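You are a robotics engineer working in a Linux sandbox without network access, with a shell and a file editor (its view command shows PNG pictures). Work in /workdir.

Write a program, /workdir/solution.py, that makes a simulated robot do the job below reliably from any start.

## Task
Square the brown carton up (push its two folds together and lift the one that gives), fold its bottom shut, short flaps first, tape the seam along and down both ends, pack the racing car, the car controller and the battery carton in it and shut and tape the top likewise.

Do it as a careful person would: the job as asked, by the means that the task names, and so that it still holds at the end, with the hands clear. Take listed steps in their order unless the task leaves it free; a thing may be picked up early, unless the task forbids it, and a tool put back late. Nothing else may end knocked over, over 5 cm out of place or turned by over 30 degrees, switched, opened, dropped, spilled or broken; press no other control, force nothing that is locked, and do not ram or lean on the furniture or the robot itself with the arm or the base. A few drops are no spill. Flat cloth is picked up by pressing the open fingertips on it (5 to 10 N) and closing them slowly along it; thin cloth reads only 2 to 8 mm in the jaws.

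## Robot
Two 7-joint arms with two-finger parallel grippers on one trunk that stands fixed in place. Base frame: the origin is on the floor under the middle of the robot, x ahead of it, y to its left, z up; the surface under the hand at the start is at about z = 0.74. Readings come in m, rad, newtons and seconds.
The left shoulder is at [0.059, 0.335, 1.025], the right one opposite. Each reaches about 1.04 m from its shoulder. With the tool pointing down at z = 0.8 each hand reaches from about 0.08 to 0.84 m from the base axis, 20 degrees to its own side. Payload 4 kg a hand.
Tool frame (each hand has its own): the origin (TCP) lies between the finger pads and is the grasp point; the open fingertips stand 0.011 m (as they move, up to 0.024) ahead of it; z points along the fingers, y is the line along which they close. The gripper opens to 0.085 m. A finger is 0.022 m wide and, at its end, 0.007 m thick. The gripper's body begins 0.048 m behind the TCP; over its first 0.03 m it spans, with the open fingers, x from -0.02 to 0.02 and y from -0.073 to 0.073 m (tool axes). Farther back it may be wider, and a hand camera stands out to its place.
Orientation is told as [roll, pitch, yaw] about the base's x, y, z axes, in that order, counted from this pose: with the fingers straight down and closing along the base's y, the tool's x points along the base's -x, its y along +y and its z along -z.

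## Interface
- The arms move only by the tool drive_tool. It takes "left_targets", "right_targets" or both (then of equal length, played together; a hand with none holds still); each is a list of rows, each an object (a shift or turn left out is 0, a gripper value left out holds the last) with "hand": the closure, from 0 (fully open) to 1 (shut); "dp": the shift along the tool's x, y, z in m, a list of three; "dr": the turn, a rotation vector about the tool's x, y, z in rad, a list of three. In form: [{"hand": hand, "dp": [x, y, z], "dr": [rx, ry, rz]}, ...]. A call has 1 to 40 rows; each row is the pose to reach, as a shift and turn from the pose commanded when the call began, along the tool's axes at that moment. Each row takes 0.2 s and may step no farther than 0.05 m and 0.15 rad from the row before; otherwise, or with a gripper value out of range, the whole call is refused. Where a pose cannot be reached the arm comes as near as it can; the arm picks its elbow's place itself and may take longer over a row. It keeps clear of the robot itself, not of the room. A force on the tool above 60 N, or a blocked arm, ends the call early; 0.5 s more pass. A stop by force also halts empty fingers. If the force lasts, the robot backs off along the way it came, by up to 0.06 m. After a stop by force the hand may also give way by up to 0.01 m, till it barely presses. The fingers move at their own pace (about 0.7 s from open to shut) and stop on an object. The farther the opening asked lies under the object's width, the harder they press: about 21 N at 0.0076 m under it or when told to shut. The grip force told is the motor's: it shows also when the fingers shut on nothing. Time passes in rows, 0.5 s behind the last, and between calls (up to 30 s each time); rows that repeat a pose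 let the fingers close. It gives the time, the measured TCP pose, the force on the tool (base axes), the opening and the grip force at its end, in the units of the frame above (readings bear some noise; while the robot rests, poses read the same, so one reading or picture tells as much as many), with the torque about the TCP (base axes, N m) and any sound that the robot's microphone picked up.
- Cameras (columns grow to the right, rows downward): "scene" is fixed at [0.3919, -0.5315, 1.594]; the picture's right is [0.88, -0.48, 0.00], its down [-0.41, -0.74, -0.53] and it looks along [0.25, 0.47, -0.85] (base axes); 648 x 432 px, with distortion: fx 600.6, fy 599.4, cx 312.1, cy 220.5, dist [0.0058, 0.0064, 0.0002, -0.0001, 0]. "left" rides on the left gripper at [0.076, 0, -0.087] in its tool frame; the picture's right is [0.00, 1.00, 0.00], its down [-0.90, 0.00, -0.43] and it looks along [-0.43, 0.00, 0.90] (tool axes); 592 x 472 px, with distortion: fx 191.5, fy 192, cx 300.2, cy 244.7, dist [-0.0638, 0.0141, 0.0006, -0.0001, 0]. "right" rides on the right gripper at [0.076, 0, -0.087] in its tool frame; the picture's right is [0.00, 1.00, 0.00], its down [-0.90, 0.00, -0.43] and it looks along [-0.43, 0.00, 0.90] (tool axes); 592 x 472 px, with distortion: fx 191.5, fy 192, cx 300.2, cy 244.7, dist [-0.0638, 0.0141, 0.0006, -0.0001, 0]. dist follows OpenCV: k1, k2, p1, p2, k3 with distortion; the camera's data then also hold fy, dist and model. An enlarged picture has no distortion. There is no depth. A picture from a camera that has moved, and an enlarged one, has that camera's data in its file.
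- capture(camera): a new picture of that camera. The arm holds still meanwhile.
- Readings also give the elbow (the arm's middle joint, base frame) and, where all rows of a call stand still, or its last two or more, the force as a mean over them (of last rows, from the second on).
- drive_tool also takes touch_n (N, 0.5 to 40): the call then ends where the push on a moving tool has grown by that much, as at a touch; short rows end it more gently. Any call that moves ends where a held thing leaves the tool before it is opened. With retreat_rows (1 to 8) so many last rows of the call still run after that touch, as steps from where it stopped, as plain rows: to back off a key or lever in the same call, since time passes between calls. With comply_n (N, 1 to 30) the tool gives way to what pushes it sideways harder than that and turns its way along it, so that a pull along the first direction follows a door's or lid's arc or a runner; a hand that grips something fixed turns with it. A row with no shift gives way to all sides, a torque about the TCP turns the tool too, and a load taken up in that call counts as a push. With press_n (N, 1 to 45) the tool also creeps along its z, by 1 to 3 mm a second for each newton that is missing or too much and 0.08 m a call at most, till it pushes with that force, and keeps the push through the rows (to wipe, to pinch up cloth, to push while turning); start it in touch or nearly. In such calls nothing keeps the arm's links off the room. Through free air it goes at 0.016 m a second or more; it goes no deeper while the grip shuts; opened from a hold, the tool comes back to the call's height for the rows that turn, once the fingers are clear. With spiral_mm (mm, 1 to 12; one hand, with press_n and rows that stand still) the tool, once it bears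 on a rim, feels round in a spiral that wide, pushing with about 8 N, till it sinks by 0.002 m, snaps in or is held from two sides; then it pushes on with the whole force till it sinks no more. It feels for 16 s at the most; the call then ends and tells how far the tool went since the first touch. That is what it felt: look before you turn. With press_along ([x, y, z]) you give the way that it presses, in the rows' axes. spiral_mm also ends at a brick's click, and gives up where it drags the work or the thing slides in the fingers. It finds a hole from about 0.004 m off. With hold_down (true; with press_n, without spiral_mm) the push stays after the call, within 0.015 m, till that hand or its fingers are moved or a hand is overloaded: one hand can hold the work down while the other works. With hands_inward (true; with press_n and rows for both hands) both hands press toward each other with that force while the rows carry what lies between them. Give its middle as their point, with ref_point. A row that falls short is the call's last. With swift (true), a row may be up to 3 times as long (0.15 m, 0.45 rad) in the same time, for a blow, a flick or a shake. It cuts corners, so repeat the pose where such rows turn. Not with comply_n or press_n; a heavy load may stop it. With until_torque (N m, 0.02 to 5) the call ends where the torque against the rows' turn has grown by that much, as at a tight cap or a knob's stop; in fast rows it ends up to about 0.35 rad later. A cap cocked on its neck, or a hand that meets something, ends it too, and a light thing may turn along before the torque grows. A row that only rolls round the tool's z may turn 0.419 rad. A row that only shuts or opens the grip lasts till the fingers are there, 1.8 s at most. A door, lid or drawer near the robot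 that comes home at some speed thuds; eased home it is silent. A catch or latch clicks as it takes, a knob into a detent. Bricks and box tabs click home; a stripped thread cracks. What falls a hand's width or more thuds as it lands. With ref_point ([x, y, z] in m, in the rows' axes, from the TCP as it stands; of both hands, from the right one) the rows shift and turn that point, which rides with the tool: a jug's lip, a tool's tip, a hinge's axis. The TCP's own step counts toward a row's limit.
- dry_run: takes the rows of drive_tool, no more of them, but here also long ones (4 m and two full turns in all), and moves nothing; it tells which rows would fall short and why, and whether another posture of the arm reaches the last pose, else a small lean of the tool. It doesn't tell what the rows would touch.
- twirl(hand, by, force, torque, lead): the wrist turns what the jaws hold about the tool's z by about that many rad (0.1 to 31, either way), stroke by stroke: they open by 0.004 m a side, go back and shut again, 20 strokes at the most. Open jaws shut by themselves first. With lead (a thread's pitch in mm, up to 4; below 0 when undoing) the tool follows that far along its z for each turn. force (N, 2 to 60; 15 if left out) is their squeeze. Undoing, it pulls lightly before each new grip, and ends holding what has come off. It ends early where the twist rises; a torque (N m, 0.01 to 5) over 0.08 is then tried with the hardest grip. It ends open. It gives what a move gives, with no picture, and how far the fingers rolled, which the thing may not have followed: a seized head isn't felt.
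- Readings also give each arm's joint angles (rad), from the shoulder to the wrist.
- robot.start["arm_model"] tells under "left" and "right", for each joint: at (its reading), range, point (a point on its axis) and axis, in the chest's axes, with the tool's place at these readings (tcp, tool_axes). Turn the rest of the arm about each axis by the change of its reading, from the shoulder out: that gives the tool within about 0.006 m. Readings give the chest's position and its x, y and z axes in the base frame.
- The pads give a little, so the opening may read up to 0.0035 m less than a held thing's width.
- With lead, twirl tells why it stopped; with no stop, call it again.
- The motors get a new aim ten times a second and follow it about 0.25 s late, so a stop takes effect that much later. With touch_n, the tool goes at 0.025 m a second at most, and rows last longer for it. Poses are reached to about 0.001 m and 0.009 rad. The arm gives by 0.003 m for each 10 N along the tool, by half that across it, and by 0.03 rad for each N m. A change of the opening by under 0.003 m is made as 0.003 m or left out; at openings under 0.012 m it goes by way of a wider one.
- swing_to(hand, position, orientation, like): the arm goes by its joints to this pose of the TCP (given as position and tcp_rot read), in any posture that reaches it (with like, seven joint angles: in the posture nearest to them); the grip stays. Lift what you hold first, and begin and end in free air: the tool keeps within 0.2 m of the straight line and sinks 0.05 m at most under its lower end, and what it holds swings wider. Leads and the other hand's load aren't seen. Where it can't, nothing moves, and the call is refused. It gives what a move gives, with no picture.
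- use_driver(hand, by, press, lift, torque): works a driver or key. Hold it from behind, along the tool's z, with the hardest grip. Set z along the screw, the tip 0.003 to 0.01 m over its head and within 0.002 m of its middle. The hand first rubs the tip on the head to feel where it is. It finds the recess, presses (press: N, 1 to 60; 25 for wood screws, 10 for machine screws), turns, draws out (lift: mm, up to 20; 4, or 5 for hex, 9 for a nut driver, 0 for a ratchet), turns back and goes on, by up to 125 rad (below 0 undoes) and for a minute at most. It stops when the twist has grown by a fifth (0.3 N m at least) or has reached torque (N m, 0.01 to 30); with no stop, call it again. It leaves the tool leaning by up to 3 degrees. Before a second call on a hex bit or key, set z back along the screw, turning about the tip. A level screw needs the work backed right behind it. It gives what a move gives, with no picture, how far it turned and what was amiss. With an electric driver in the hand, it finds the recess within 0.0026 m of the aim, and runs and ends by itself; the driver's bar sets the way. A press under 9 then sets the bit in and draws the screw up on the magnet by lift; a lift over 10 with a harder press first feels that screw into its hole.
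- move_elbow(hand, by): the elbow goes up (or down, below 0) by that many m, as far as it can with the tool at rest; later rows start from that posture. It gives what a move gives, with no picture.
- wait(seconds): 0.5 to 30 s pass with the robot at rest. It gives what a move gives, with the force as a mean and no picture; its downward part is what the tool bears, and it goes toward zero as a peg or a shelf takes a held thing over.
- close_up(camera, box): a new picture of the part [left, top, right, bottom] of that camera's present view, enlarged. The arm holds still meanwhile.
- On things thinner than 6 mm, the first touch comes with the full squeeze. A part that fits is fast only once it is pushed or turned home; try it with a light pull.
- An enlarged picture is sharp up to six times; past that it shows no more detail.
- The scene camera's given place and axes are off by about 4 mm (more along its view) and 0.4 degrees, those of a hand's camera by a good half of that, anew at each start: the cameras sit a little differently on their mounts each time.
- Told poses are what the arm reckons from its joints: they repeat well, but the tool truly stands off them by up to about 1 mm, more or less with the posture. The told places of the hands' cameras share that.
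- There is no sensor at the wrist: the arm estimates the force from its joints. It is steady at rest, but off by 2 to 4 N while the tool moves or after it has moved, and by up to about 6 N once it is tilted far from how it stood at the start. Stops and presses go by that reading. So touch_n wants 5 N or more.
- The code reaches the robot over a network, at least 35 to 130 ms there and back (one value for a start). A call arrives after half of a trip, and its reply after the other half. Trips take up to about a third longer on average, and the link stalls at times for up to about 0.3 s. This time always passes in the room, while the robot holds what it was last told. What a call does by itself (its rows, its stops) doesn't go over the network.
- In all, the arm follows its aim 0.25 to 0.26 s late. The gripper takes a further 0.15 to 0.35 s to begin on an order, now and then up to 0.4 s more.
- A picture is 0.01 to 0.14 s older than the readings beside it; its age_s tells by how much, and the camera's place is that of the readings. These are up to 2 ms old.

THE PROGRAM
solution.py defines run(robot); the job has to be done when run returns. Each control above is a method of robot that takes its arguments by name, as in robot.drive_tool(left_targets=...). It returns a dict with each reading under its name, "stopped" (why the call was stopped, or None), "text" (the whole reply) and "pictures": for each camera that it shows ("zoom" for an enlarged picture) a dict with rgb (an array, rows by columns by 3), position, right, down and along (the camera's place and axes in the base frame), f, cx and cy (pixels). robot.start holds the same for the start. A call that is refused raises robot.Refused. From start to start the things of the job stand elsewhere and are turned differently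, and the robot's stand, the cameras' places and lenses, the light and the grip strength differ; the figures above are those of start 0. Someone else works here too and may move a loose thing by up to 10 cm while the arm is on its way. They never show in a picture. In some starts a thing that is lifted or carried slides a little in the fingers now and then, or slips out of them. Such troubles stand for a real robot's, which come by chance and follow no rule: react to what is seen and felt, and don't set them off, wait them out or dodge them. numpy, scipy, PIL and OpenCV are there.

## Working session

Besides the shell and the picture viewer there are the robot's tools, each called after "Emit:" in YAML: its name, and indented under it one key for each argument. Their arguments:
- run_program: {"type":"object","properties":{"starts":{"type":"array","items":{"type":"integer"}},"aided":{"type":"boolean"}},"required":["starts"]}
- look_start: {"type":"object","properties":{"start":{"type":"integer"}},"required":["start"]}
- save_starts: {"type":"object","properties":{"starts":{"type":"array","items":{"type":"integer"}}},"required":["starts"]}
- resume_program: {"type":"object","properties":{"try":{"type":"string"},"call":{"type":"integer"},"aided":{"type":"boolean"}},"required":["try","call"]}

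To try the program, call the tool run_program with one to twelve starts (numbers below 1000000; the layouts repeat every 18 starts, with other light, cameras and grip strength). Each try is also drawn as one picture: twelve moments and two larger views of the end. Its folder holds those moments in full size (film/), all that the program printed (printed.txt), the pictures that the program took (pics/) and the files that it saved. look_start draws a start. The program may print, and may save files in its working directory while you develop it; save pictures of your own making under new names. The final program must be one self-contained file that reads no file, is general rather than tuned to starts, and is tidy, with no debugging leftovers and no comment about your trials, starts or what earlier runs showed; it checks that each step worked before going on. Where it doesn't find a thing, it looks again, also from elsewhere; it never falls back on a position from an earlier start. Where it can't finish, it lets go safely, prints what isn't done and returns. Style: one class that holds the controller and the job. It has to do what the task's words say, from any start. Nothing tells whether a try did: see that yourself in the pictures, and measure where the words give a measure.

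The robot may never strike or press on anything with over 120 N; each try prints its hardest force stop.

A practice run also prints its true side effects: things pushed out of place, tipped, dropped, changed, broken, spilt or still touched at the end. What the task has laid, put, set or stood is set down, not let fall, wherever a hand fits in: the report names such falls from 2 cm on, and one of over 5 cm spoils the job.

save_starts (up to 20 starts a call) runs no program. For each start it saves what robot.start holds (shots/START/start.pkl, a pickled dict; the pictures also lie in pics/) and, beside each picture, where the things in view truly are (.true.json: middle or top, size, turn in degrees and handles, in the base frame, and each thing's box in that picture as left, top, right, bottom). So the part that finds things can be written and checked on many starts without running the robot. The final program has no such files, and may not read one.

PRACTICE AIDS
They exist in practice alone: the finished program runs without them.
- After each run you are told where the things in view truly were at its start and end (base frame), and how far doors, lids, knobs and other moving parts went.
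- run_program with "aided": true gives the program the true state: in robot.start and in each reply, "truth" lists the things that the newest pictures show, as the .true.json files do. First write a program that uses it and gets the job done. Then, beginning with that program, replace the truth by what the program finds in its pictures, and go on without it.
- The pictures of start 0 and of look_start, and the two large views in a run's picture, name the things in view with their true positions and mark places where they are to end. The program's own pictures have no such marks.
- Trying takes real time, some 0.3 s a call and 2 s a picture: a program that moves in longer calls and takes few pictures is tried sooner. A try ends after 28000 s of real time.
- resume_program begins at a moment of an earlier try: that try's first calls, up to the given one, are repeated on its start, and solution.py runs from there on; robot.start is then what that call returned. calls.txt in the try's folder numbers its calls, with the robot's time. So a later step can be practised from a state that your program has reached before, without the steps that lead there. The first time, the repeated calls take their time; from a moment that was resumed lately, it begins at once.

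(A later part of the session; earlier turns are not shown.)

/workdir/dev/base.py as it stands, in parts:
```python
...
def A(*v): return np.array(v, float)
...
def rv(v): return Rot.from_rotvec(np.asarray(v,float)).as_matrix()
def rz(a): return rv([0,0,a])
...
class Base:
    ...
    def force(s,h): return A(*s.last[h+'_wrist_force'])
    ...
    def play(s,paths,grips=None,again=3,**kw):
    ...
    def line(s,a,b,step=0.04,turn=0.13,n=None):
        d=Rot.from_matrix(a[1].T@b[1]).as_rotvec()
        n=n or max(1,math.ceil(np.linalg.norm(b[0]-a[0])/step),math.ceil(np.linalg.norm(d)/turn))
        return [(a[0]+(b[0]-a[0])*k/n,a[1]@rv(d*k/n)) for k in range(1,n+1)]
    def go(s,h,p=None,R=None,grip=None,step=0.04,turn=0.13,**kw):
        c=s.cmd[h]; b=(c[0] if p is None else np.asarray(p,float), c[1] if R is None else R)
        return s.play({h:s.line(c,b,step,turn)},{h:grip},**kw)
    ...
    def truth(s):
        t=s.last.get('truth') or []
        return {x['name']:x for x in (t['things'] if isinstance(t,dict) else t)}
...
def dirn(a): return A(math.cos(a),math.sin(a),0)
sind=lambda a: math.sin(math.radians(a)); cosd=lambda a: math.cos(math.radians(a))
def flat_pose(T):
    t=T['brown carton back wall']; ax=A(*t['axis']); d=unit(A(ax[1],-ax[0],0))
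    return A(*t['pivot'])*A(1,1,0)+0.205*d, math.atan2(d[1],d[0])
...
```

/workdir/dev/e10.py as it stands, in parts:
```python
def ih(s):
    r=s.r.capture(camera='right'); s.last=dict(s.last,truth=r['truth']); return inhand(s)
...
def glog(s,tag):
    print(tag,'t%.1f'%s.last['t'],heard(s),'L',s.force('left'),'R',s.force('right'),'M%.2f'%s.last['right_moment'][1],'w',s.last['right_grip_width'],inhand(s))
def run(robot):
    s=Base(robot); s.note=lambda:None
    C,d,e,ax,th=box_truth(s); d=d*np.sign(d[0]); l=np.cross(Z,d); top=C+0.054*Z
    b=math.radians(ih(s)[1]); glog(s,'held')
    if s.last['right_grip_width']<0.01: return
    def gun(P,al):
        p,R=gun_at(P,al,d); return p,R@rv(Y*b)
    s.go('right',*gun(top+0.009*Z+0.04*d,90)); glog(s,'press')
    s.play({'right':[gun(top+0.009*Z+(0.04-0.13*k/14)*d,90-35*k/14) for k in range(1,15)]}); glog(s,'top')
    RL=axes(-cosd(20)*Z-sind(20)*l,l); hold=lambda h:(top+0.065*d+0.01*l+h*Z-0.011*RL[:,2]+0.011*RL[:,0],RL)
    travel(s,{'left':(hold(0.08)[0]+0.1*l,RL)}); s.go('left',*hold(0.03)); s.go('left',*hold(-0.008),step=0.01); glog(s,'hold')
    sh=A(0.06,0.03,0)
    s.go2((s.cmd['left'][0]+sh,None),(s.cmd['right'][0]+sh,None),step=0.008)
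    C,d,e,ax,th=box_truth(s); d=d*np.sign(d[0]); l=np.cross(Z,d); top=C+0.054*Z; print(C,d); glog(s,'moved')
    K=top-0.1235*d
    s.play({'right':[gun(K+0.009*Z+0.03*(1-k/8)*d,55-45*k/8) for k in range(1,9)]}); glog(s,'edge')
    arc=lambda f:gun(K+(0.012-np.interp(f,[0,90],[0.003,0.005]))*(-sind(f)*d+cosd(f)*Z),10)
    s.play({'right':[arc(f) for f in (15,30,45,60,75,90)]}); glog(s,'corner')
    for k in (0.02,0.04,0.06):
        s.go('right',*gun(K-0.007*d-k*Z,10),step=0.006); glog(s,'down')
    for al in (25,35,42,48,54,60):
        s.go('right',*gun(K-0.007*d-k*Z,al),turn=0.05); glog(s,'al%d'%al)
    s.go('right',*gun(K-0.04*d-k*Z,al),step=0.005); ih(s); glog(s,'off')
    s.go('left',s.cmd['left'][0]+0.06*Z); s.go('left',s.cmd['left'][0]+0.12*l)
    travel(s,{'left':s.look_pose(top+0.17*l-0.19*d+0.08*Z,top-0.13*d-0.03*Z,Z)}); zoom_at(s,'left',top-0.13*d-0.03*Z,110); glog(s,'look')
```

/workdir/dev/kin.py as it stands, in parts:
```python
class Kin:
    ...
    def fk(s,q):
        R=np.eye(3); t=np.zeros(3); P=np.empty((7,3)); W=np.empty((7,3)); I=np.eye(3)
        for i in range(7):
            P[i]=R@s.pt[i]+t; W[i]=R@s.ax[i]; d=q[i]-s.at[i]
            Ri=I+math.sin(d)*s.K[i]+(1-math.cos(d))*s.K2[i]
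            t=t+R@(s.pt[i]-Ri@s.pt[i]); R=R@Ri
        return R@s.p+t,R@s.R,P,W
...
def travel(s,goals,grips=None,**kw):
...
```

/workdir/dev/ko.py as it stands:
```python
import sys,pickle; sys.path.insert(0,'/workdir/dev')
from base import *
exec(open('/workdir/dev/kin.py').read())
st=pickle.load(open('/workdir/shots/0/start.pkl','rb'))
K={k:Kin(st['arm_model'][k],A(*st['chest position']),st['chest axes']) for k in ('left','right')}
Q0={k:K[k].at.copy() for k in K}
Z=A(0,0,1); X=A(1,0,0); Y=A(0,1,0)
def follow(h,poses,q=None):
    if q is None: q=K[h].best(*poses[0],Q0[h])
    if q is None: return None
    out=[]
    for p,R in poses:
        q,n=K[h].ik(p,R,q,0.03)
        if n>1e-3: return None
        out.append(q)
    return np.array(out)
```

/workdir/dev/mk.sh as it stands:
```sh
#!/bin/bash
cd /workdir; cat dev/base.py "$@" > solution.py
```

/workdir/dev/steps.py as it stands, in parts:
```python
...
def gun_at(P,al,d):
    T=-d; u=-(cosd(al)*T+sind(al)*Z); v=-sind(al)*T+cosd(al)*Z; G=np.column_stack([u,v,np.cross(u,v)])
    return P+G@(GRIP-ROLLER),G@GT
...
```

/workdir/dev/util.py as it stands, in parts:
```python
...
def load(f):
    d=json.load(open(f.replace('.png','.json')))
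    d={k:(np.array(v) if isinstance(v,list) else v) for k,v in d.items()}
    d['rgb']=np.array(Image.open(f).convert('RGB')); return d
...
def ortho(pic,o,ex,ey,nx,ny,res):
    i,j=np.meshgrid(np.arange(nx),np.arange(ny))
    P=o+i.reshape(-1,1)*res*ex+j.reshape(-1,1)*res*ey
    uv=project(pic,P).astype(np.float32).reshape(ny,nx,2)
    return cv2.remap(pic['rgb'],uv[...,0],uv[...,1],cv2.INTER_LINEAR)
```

```bash
cd /workdir
cat > tmp/k2.py <<'EOF'
exec(open('/workdir/dev/ko.py').read()); exec(open('/workdir/dev/steps.py').read())
import itertools
from multiprocessing import Pool
def segd(p,a,b):
    t=np.clip((p-a)@(b-a)/((b-a)@(b-a)),0,1); return np.linalg.norm(p-a-t*(b-a))
def test(a):
    cx,cy,psi,be,ae,a0=a; d=dirn(math.radians(psi)); b=math.radians(be); res=[]
    for zt in (0.93,0.848):
        top=A(cx,cy,zt)
        seq=[(top+0.16*d-0.06*Z,a0),(top+0.13*d-0.06*Z,a0),(top+0.13*d+0.012*Z,a0),(top+0.04*d+0.012*Z,85),(top-0.03*d+0.012*Z,70),(top-0.09*d+0.012*Z,55),(top-0.12*d+0.012*Z,35),(top-0.135*d,ae),(top-0.135*d-0.06*Z,ae),(top-0.135*d-0.06*Z,40),(top-0.15*d-0.06*Z,58)]
        poses=[(gun_at(P,al,d)[0],gun_at(P,al,d)[1]@rv(Y*b)) for P,al in seq]
        q=follow('right',poses,A(-0.42,1.0,-0.675,0.9,-0.895,1.553,-1.215))
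        if q is None: return a,None
        W=[p-0.3095*R[:,2] for p,R in poses]; ds=[np.linalg.norm(w-A(0.059,-0.335,1.025)) for w in W]
        clr=9
        for (P,al),qq in zip(seq,q):
            p,R=gun_at(P,al,d); pts=K['right'].fk(qq)[2]
            for t in (0.06,0.114):
                tail=p-t*R[:,0]
                clr=min(clr,segd(tail,A(0.059,-0.335,0.7),A(0.059,-0.335,1.025)),segd(tail,pts[1],pts[3]),segd(tail,pts[3],pts[5]))
        res.append((max(ds),min(ds),abs(q[:,5]).max(),q[:,3].max(),abs(q[:,6]).max(),clr))
    r=np.array(res); return a,np.round([r[:,0].max(),r[:,1].min(),*r[:,2:5].max(0),r[:,5].min()],3)
L=list(itertools.product((0.44,0.48,0.52,0.56),(-0.26,-0.2,-0.14),(15,25,35,45),(32,),(10,25),(95,)))
with Pool(4) as p:
    for a,r in p.map(test,L):
        if r is not None: print(a,r)
EOF
python3 tmp/k2.py; nproc
```

```text
(0.44, -0.26, 15, 32, 10, 95) [0.699 0.289 1.902 2.361 1.493 0.034]
(0.44, -0.26, 15, 32, 25, 95) [0.699 0.289 1.902 2.36  1.493 0.019]
(0.44, -0.2, 25, 32, 10, 95) [0.718 0.302 1.974 2.318 1.549 0.042]
(0.44, -0.2, 25, 32, 25, 95) [0.718 0.302 1.974 2.318 1.549 0.037]
(0.44, -0.14, 25, 32, 10, 95) [0.719 0.25  1.9   2.483 1.599 0.018]
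(0.44, -0.14, 25, 32, 25, 95) [0.719 0.247 1.9   2.493 1.599 0.043]
(0.48, -0.2, 15, 32, 10, 95) [0.73  0.242 1.955 2.501 1.65  0.031]
(0.48, -0.2, 15, 32, 25, 95) [0.73  0.241 1.955 2.501 1.65  0.058]
2
```

```bash
cd /workdir; python3 - <<'EOF'
s=open('dev/e10.py').read()
s=s[:s.index('def run')]+'''def run(robot):
    s=Base(robot); s.note=lambda:None; s.strict=0
    c=A(0.591,-0.563,0.769); a=math.radians(28); heel=A(0.1415,-0.062,-0.029)
    for be,ug,wg in ((16,-0.040,-0.003),(32,-0.044,-0.002),(45,-0.048,-0.002)):
        grip=A(ug,-0.0175,wg); GB=GT@rv(Y*math.radians(be))
        at=lambda hp,G:(hp+G@(grip-heel),G@GB)
        G0=rz(a); h0=c+G0@heel; p,R=at(h0,G0)
        travel(s,{'right':(p+0.12*Z,R)},{'right':0.4}); s.go('right',p+0.02*Z); s.go('right',p,step=0.01); s.play({'right':[s.cmd['right']]},{'right':1})
        ih(s); glog(s,'grip %d'%be)
        h1=A(0.72,-0.45,0.74); a1=math.radians(10)
        path=[at(h0+(h1-h0)*k/16+0.0005*Z,rz(a+(a1-a)*k/16)@rv(X*math.radians(np.interp(k,[0,5,16],[0,8,55])))) for k in range(1,17)]
        s.play({'right':path}); s.go('right',s.cmd['right'][0]+0.08*Z,step=0.02)
        d=dirn(a1); P=h1+0.012*Z+0.03*np.cross(d,Z)
        def gun(P,al):
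            u=cosd(al)*d-sind(al)*Z; v=sind(al)*d+cosd(al)*Z; G=np.column_stack([u,v,np.cross(u,v)])
            return P+G@(grip-ROLLER),G@GB
        s.go('right',*gun(P+0.03*Z,35)); ih(s); glog(s,'up')
        s.go('right',*gun(P,35),step=0.01)
        for o in (0.005,0.010,0.015,0.020,0.026):
            s.go('right',*gun(P-o*Z,35),step=0.005); print(o,s.force('right')[2],s.last['right_moment'][1],s.last['right_grip_width'],end=' | ')
        s.go('right',*gun(P+0.03*Z,35)); ih(s); glog(s,'\\nafter')
        s.go('right',path[-1][0]+0.06*Z,path[-1][1]); s.go('right',*path[-1],step=0.015); s.play({'right':path[::-1]+[at(h0,G0)]})
        s.play({'right':[s.cmd['right']]},{'right':0.4}); s.go('right',s.cmd['right'][0]+0.1*Z); ih(s)
        g=s.truth()['red tape gun']; print(g['centre'],g['yaw']); c=A(*g['centre']); dd=c-A(*g['handles'][0]); a=math.atan2(dd[1],dd[0])+0*1
        a=math.radians(g['yaw']) if abs(g['yaw']-28)<40 else a
'''
open('dev/e13.py','w').write(s)
EOF
dev/mk.sh dev/kin.py dev/steps.py dev/e13.py; grep -h -A8 '"red tape gun"' runs/031_start13/pics/*.json | head; python3 - <<'EOF'
import json,glob
for f in sorted(glob.glob('/workdir/shots/0/pics/*.true.json')):
    t=json.load(open(f))
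    for x in (t['things'] if isinstance(t,dict) else t):
        if 'gun' in x['name']: print(x)
EOF
```

```text
{'name': 'red tape gun', 'centre': [0.679, -0.491, 0.769], 'size': [0.307, 0.125, 0.058], 'yaw': 10.0, 'tilt': 0, 'foot_top_z': [0.74, 0.798], 'handles': [[0.59, -0.524, 0.769]], 'box': [-1, 238, 105, 338]}
{'name': 'red tape gun', 'centre': [0.679, -0.491, 0.769], 'size': [0.307, 0.125, 0.058], 'yaw': 10.0, 'tilt': 0, 'foot_top_z': [0.74, 0.798], 'handles': [[0.59, -0.524, 0.769]], 'box': [115, 214, 207, 331]}
{'name': 'red tape gun', 'centre': [0.679, -0.491, 0.769], 'size': [0.307, 0.125, 0.058], 'yaw': 10.0, 'tilt': 0, 'foot_top_z': [0.74, 0.798], 'handles': [[0.59, -0.524, 0.769]], 'box': [453, 372, 606, 448]}
```

Emit:
resume_program:
  try: "030_start13"
  call: 95
  aided: true

```text
start 13: the program ran to its end; ended at 258 s after 69 calls; force stops 1, the hardest at 66 N; side effects: none; picture: runs/041_start13/film.png
truly, at the start (base frame, m): brown carton middle [0.652, -0.14, 0.742], turned -82.0 degrees; racing car middle [0.596, 0.073, 0.758], turned 126.0 degrees; brown carton inside top [0.608, -0.146, 0.828], turned -82.0 degrees; car controller middle [0.718, 0.102, 0.756], turned 115.0 degrees; battery carton middle [0.861, 0.111, 0.766], turned 143.0 degrees; brown carton back bottom flap middle [0.584, -0.321, 0.752], turned to 0.0 degrees (shut 90.0, open 0.0); brown carton front bottom flap middle [0.559, -0.153, 0.742], turned to 0.0 degrees (shut 90.0, open 0.0); brown carton left bottom flap middle [0.558, -0.118, 0.749], turned to 0.0 degrees (shut 90.0, open 0.0); brown carton right bottom flap middle [0.593, -0.356, 0.745], turned to -0.0 degrees (shut 90.0, open 0.0); brown carton back wall middle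 [0.677, -0.308, 0.752], turned to 178.0 degrees (shut 90.0, open 0.0); brown carton left wall middle [0.647, -0.105, 0.749], turned to 2.0 degrees (shut 90.0, open 0.0); brown carton right wall middle [0.682, -0.343, 0.745], turned to 2.0 degrees (shut 90.0, open 0.0); spoiler middle [0.665, 0.255, 0.771], turned -90.0 degrees; lamp bar middle [0.62, 0.328, 0.76], turned -90.0 degrees; brown carton back top flap middle [0.77, -0.294, 0.752], turned to 0.0 degrees (shut 90.0, open 0.0); brown carton left top flap middle [0.736, -0.092, 0.749], turned to 0.0 degrees (shut 90.0, open 0.0)
truly, at the end (base frame, m): brown carton middle [0.483, -0.076, 0.876], turned -175.0 degrees; racing car middle [0.597, 0.111, 0.758], turned 139.0 degrees; brown carton inside top [0.49, -0.163, 0.921], turned -175.0 degrees; car controller middle [0.718, 0.102, 0.756], turned 115.0 degrees; battery carton middle [0.861, 0.111, 0.766], turned 143.0 degrees; brown carton front bottom flap middle [0.485, -0.106, 0.959], turned to 42.5 degrees (shut 90.0, open 0.0); red tape gun middle [0.598, -0.559, 0.769], turned 28.0 degrees; brown carton left bottom flap middle [0.569, -0.156, 0.925], turned to 87.2 degrees (shut 90.0, open 0.0); brown carton back bottom flap middle [0.495, -0.218, 0.957], turned to 46.9 degrees (shut 90.0, open 0.0); brown carton right bottom flap middle [0.412, -0.17, 0.926], turned to 86.9 degrees (shut 90.0, open 0.0); brown carton left wall middle [0.612, -0.153, 0.876], turned to 90.1 degrees (shut 90.0, open 0.0); brown carton right wall middle [0.369, -0.174, 0.876], turned to 90.1 degrees (shut 90.0, open 0.0); brown carton back wall middle [0.498, -0.249, 0.876], turned to 89.9 degrees (shut 90.0, open 0.0); brown carton front top flap middle [0.483,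 -0.077, 0.783], turned to 1.3 degrees (shut 90.0, open 0.0); brown carton left top flap middle [0.611, -0.153, 0.787], turned to 1.1 degrees (shut 90.0, open 0.0); brown carton right top flap middle [0.369, -0.173, 0.787], turned to -0.0 degrees (shut 90.0, open 0.0)
truly, parts that move: brown carton back bottom flap turns from 90 (shut) to 0 (open) degrees: 0 at the start, -0.2 to 82.4 on the way, 46.9 at the end; brown carton front bottom flap turns from 90 (shut) to 0 (open) degrees: 0 at the start, -0.3 to 85.8 on the way, 42.5 at the end; brown carton left bottom flap turns from 90 (shut) to 0 (open) degrees: 0 at the start, 0 to 130.2 on the way, 87.2 at the end; brown carton right bottom flap turns from 90 (shut) to 0 (open) degrees: -0 at the start, -0 to 130.6 on the way, 86.9 at the end; brown carton back wall turns from 90 (shut) to 0 (open) degrees: 178 at the start, 45 to 178 on the way, 89.9 at the end; brown carton left wall turns from 90 (shut) to 0 (open) degrees: 2 at the start, 2 to 135 on the way, 90.1 at the end; brown carton right wall turns from 90 (shut) to 0 (open) degrees: 2 at the start, 2 to 135 on the way, 90.1 at the end; brown carton back top flap turns from 90 (shut) to 0 (open) degrees: 0 at the start, -2.3 to 0.8 on the way, -0.5 at the end
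grip 16 t172.6  L [ 1.4 -2.  -0.4] R [-1.2  0.1  1.3] M-0.19 w 0.022 (array([ 39., -18.,  11.]), 15.9)
up t179.9  L [ 1.3 -2.3 -0.1] R [ 0.8  1.9 -3.1] M0.12 w 0.022 (array([ 40., -16.,  11.]), 15.8)
0.005 0.7 -0.73 0.022 | 0.01 2.8 -0.84 0.0223 | 0.015 5.6 -1.1 0.0232 | 0.02 4.8 -1.12 0.0235 | 0.026 4.1 -1.14 0.0249 | 
after t187.4  L [ 1.2 -2.4 -0.2] R [ 0.7  4.2 -4.2] M0.05 w 0.022 (array([ 41., -17.,  11.]), 16.4)
[0.594, -0.562, 0.769] 28.0
grip 32 t203.4  L [ 0.8 -2.2 -0.9] R [ 1.5 -0.1  2.7] M0.38 w 0.022 (array([ 39., -17.,  23.]), 31.9)
up t210.6  L [ 0.5 -1.8 -0.7] R [-1.3  3.  -4.4] M0.08 w 0.022 (array([ 39., -17.,  23.]), 31.7)
0.005 2.3 -0.75 0.022 | 0.01 3.6 -0.93 0.0223 | 0.015 7.2 -1.06 0.0229 | 0.02 5.3 -1.13 0.0235 | 0.026 5.1 -1.26 0.0249 | 
after t217.9  L [ 0.7 -1.7 -0.3] R [ 2.1  2.1 -4.1] M0.10 w 0.022 (array([ 40., -17.,  24.]), 32.5)
[0.597, -0.56, 0.769] 28.0
grip 45 t233.2  L [-0.1 -1.6  0. ] R [0.7 0.4 0.5] M0.18 w 0.0223 (array([ 35., -17.,  34.]), 45.0)
up t240.6  L [ 0.7 -2.4  0.3] R [-2.   2.9 -5. ] M-0.11 w 0.0223 (array([ 35., -16.,  34.]), 44.9)
0.005 1.1 -0.68 0.0223 | 0.01 4.1 -1.13 0.0223 | 0.015 6.0 -1.38 0.0223 | 0.02 8.6 -1.53 0.0232 | 0.026 8.0 -1.61 0.0252 | 
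after t248.0  L [ 0.5 -2.3  0.4] R [ 0.5  2.4 -5.5] M0.14 w 0.022 (array([ 36., -17.,  32.]), 43.1)
[0.598, -0.559, 0.769] 28.0
```

```bash
cd /workdir
python3 - <<'EOF'
s=open('tmp/k2.py').read()
s=s.replace("(0.44,0.48,0.52,0.56),(-0.26,-0.2,-0.14),(15,25,35,45),(32,),(10,25),(95,)","(0.48,0.51,0.54,0.57),(-0.26,-0.22,-0.18,-0.14,-0.10),(0,8,16,24),(16,),(28,),(92,)")
open('tmp/k2.py','w').write(s)
EOF
python3 tmp/k2.py
```

```text
(0.48, -0.26, 8, 16, 28, 92) [0.698 0.291 1.788 2.349 1.422 0.051]
(0.48, -0.26, 16, 16, 28, 92) [0.722 0.349 1.95  2.163 1.492 0.062]
(0.48, -0.22, 8, 16, 28, 92) [0.688 0.255 1.703 2.465 1.41  0.077]
(0.48, -0.22, 16, 16, 28, 92) [0.715 0.314 1.856 2.276 1.476 0.058]
(0.48, -0.18, 16, 16, 28, 92) [0.709 0.281 1.778 2.384 1.471 0.076]
(0.48, -0.18, 24, 16, 28, 92) [0.735 0.34  2.012 2.19  1.611 0.075]
(0.48, -0.14, 16, 16, 28, 92) [0.706 0.249 1.709 2.485 1.476 0.107]
(0.48, -0.14, 24, 16, 28, 92) [0.734 0.311 1.961 2.289 1.572 0.085]
(0.48, -0.1, 24, 16, 28, 92) [0.736 0.284 1.928 2.376 1.607 0.11 ]
(0.51, -0.26, 0, 16, 28, 92) [0.698 0.243 1.7   2.501 1.445 0.104]
(0.51, -0.26, 8, 16, 28, 92) [0.726 0.304 1.896 2.308 1.53  0.079]
(0.51, -0.22, 8, 16, 28, 92) [0.717 0.269 1.786 2.42  1.504 0.098]
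(0.51, -0.14, 16, 16, 28, 92) [0.736 0.27  1.911 2.421 1.624 0.125]
(0.51, -0.1, 16, 16, 28, 92) [0.735 0.244 1.837 2.501 1.618 0.157]
(0.54, -0.26, 0, 16, 28, 92) [0.726 0.256 1.809 2.461 1.55  0.127]
```

```bash
cd /workdir
cat > dev/lay.py <<'EOF'
import sys,json,glob,pickle; sys.path.insert(0,'/workdir/dev')
from base import *
def things(i):
    T={}
    for f in sorted(glob.glob('/workdir/shots/%d/pics/*.true.json'%i)):
        t=json.load(open(f))
        for x in (t['things'] if isinstance(t,dict) else t): T[x['name']]=x
    return T
if __name__=='__main__':
    S=400; W,H=440,330; img=np.full((H*5,W*4,3),255,np.uint8)
    for i in range(18):
        T=things(i); ox,oy=(i%4)*W,(i//4)*H
        px=lambda p:(int(ox+(0.4-p[1])*S),int(oy+(1.02-p[0])*S))
        def rect(c,a,L,w,col,th=1):
            d=dirn(a); n=np.cross(Z,d); c=A(c[0],c[1],0)
            cv2.polylines(img,[np.array([px(c+sx*L/2*d+sy*w/2*n) for sx,sy in((1,1),(1,-1),(-1,-1),(-1,1))])],True,col,th)
        cv2.rectangle(img,(ox,oy),(ox+W,oy+H),(0,0,0))
        for g in (0.3,0.5,0.7,0.9): cv2.line(img,px((g,.4)),px((g,-.7)),(225,225,225))
        for g in (0.2,0,-.2,-.4,-.6): cv2.line(img,px((.2,g)),px((1.02,g)),(225,225,225))
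        rect((0.48,-0.16),math.radians(17),0.247,0.177,(200,200,0))
        s=''
        try:
            c,a=flat_pose(T); rect(c,a,0.41,0.27,(30,90,160),2); cv2.circle(img,px(c-0.205*dirn(a)),5,(0,0,255),-1); s='c(%.2f,%.2f) d%.0f'%(c[0],c[1],math.degrees(a))
        except Exception as e: print(i,e)
        for n,col in (('racing car',(0,160,0)),('car controller',(90,90,90)),('battery carton',(0,190,230)),('red tape gun',(0,0,220)),('spoiler',(200,0,200)),('lamp bar',(200,0,200)),('carton leaflet',(0,0,0))):
            if n in T: rect(T[n]['centre'],math.radians(T[n]['yaw']),T[n]['size'][0],T[n]['size'][1],col,2)
        cv2.putText(img,'%d %s'%(i,s),(ox+5,oy+18),0,0.55,(0,0,0),1)
        print(i,s,*['%s(%.2f,%.2f,%d)'%(n[:5],*T[n]['centre'][:2],T[n]['yaw']) for n in ('racing car','car controller','battery carton','red tape gun','spoiler') if n in T])
    cv2.imwrite('/workdir/tmp/lay.png',img)
EOF
python3 dev/lay.py
```

```text
0 c(0.51,-0.11) d2 racin(0.76,0.02,94) car c(0.68,0.14,-96) batte(0.83,0.16,-42) red t(0.68,-0.49,10) spoil(0.67,0.30,-90)
1 c(0.57,-0.29) d99 racin(0.40,0.01,32) car c(0.53,0.04,-92) batte(0.61,0.02,26) red t(0.59,-0.59,5) spoil(0.56,0.20,-90)
2 c(0.62,-0.27) d81 racin(0.54,0.05,-73) car c(0.69,0.06,-138) batte(0.42,-0.04,-109) red t(0.58,-0.61,36) spoil(0.61,0.20,-90)
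3 c(0.60,-0.25) d106 racin(0.47,0.04,15) car c(0.66,0.08,9) batte(0.76,0.08,-78) spoil(0.61,0.20,-90)
4 c(0.60,-0.24) d78 racin(0.52,0.04,-170) car c(0.65,0.09,15) batte(0.81,0.12,119) spoil(0.61,0.26,-90)
5 c(0.62,-0.31) d86 racin(0.44,-0.08,-80) car c(0.68,0.01,-133) batte(0.81,-0.05,-20) red t(0.76,-0.61,-6) spoil(0.67,0.15,-90)
6 c(0.42,-0.24) d42 racin(0.45,0.10,137) car c(0.57,0.07,-101) batte(0.67,0.05,-16) spoil(0.56,0.26,-90)
7 c(0.49,-0.13) d41 racin(0.56,0.14,8) car c(0.73,0.00,105) batte(0.84,0.14,151) spoil(0.67,0.26,-90)
8 c(0.60,-0.11) d61 racin(0.41,0.07,96) car c(0.52,0.18,-117) batte(0.79,0.20,-27) spoil(0.61,0.35,-90)
9 c(0.63,-0.29) d71 racin(0.49,-0.03,-116) car c(0.82,0.06,111) batte(0.69,0.10,150) red t(0.51,-0.57,-3) spoil(0.61,0.20,-90)
10 c(0.65,-0.26) d87 racin(0.46,-0.02,88) car c(0.62,0.03,127) batte(0.76,0.07,60) spoil(0.61,0.20,-90)
11 c(0.59,-0.20) d57 racin(0.54,0.09,-82) car c(0.43,-0.01,-64) batte(0.67,0.12,-89) red t(0.65,-0.52,-1) spoil(0.61,0.26,-90)
12 c(0.43,-0.11) d31 racin(0.40,0.17,-7) car c(0.66,0.14,49) batte(0.77,0.12,118) spoil(0.56,0.30,-90)
13 c(0.66,-0.22) d99 racin(0.60,0.07,126) car c(0.72,0.10,115) batte(0.86,0.11,143) spoil(0.67,0.26,-90)
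14 c(0.45,-0.39) d43 racin(0.48,-0.00,29) car c(0.72,0.02,-158) batte(0.69,-0.06,147) red t(0.57,-0.63,25) spoil(0.56,0.15,-90)
15 c(0.47,-0.14) d-9 racin(0.47,0.20,-168) car c(0.62,0.06,161) batte(0.69,0.18,-81) spoil(0.67,0.30,-90)
16 c(0.62,-0.13) d75 racin(0.57,0.20,-90) car c(0.49,0.22,88) batte(0.75,0.18,-16) spoil(0.61,0.35,-90)
17 c(0.59,-0.16) d25 racin(0.53,0.15,-47) car c(0.70,0.16,-97) batte(0.85,0.14,129) spoil(0.67,0.30,-90)
```

View /workdir/tmp/lay.png

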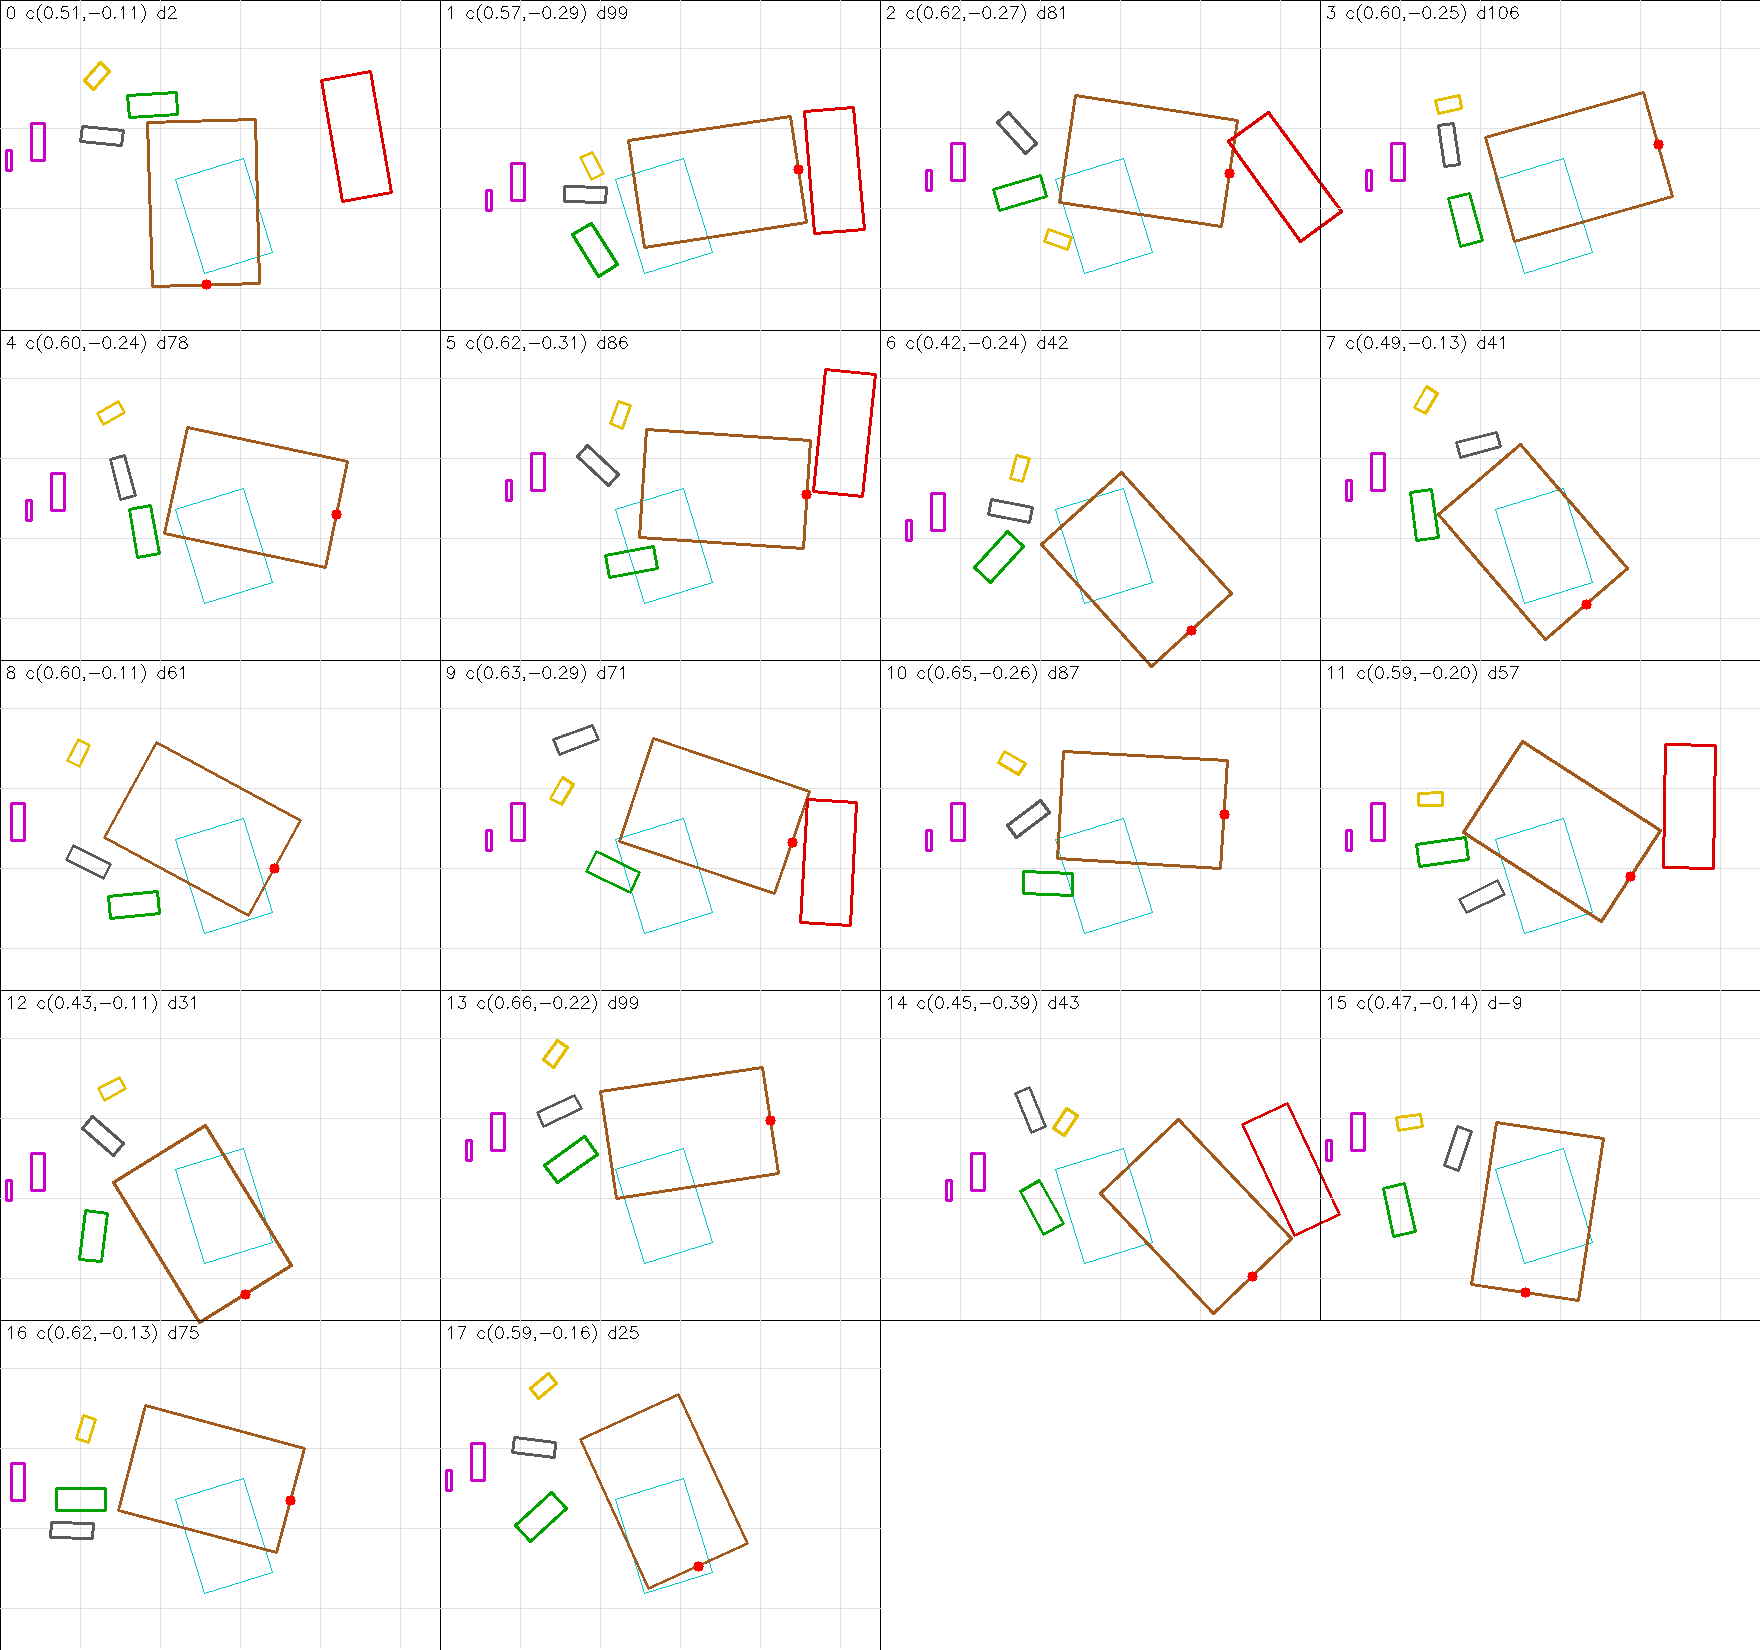

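```bash
cd /workdir; cat dev/util.py; cat dev/e1.py | head -60
```

```text
import json,sys,numpy as np,cv2,math,glob
sys.path.insert(0,'/workdir/dev')
from base import *
from PIL import Image
def load(f):
    d=json.load(open(f.replace('.png','.json')))
    d={k:(np.array(v) if isinstance(v,list) else v) for k,v in d.items()}
    d['rgb']=np.array(Image.open(f).convert('RGB')); return d
def rays(pic,uv):
    uv=np.atleast_2d(np.asarray(uv,float))
    K=np.array([[pic['f'],0,pic['cx']],[0,pic.get('fy') or pic['f'],pic['cy']],[0,0,1]])
    n=cv2.undistortPoints(uv.reshape(-1,1,2),K,np.array(pic['dist'],float) if pic.get('dist') is not None else None).reshape(-1,2)
    return n[:,:1]*pic['right']+n[:,1:]*pic['down']+pic['along']
def onz(pic,uv,z):
    d=rays(pic,uv); return pic['position']+d*((z-pic['position'][2])/d[:,2:])
def tri(obs):
    M=np.zeros((3,3));b=np.zeros(3)
    for pic,uv in obs:
        d=unit(rays(pic,uv)[0]); P=np.eye(3)-np.outer(d,d); M+=P; b+=P@pic['position']
    return np.linalg.solve(M,b)
def ortho(pic,o,ex,ey,nx,ny,res):
    i,j=np.meshgrid(np.arange(nx),np.arange(ny))
    P=o+i.reshape(-1,1)*res*ex+j.reshape(-1,1)*res*ey
    uv=project(pic,P).astype(np.float32).reshape(ny,nx,2)
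    return cv2.remap(pic['rgb'],uv[...,0],uv[...,1],cv2.INTER_LINEAR)
def run(robot):
    s=Base(robot)
    g=s.truth()['red tape gun']; c=A(*g['centre']); print(g)
    a=math.radians(g['yaw']); u=A(math.cos(a),math.sin(a),0); v=A(-u[1],u[0],0); Z=A(0,0,1)
    cam=A(0.076,0,-0.087)
    head=c+0.125*u-0.01*v
    def view(eye,R,pts):
        p=eye-R@cam
        s.go('right',p,R); s.show()
        for P,h in pts: zoom_at(s,'right',P,h)
    R=rpy(0,0,a)
    view(c+0.25*Z,R,[(c,170)])
    view(c-0.09*u+0.2*Z,R,[(c-0.09*u,120)])
    view(head+0.16*Z,R,[(head,70)])
    s.go('right',s.cmd['right'][0]+0.03*Z)
    R=rpy(0,-0.5,a-1.57)
    if swing(s,'right',head+0.15*v+0.17*Z-R@cam,R):
        view(head+0.15*v+0.10*Z,R,[(head,70)])
        view(head+0.10*v+0.06*u+0.10*Z,rpy(0,-0.5,a-2.0),[(head,70)])
        view(c+0.2*v-0.08*u+0.08*Z,rpy(0,-0.7,a-1.57),[(c-0.08*u,120)])
```

```bash
cd /workdir; cat > tmp/o1.py <<'EOF'
import sys; sys.path.insert(0,'/workdir/dev')
from util import *
out=[]
for i in (1,5,8,12,14,15):
    ims=[]
    for cam in ('left','right'):
        pic=load('/workdir/shots/%d/pics/000_%s.png'%(i,cam)); res=0.0028
        im=ortho(pic,A(1.05,0.75,0.74),-Y,-X,560,330,res); ims.append(im)
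    k=int(0.78/res); im=np.hstack([ims[0][:,:k],ims[1][:,k:]]).copy()
    for g in np.arange(0.2,1.05,0.1): y=int((1.05-g)/res); cv2.line(im,(0,y),(12,y),(255,255,0)); cv2.putText(im,'%.1f'%g,(14,y+4),0,0.35,(255,255,0))
    for g in np.arange(-0.7,0.75,0.1): x=int((0.75-g)/res); cv2.line(im,(x,0),(x,10),(255,255,0)); cv2.putText(im,'%.1f'%g,(x-10,22),0,0.3,(255,255,0))
    cv2.putText(im,str(i),(50,50),0,0.7,(255,0,0),2); out.append(im)
Image.fromarray(np.vstack([np.hstack(out[:3]),np.hstack(out[3:])])).save('/workdir/tmp/o.png')
EOF
python3 tmp/o1.py
```

```text
(no output)
```

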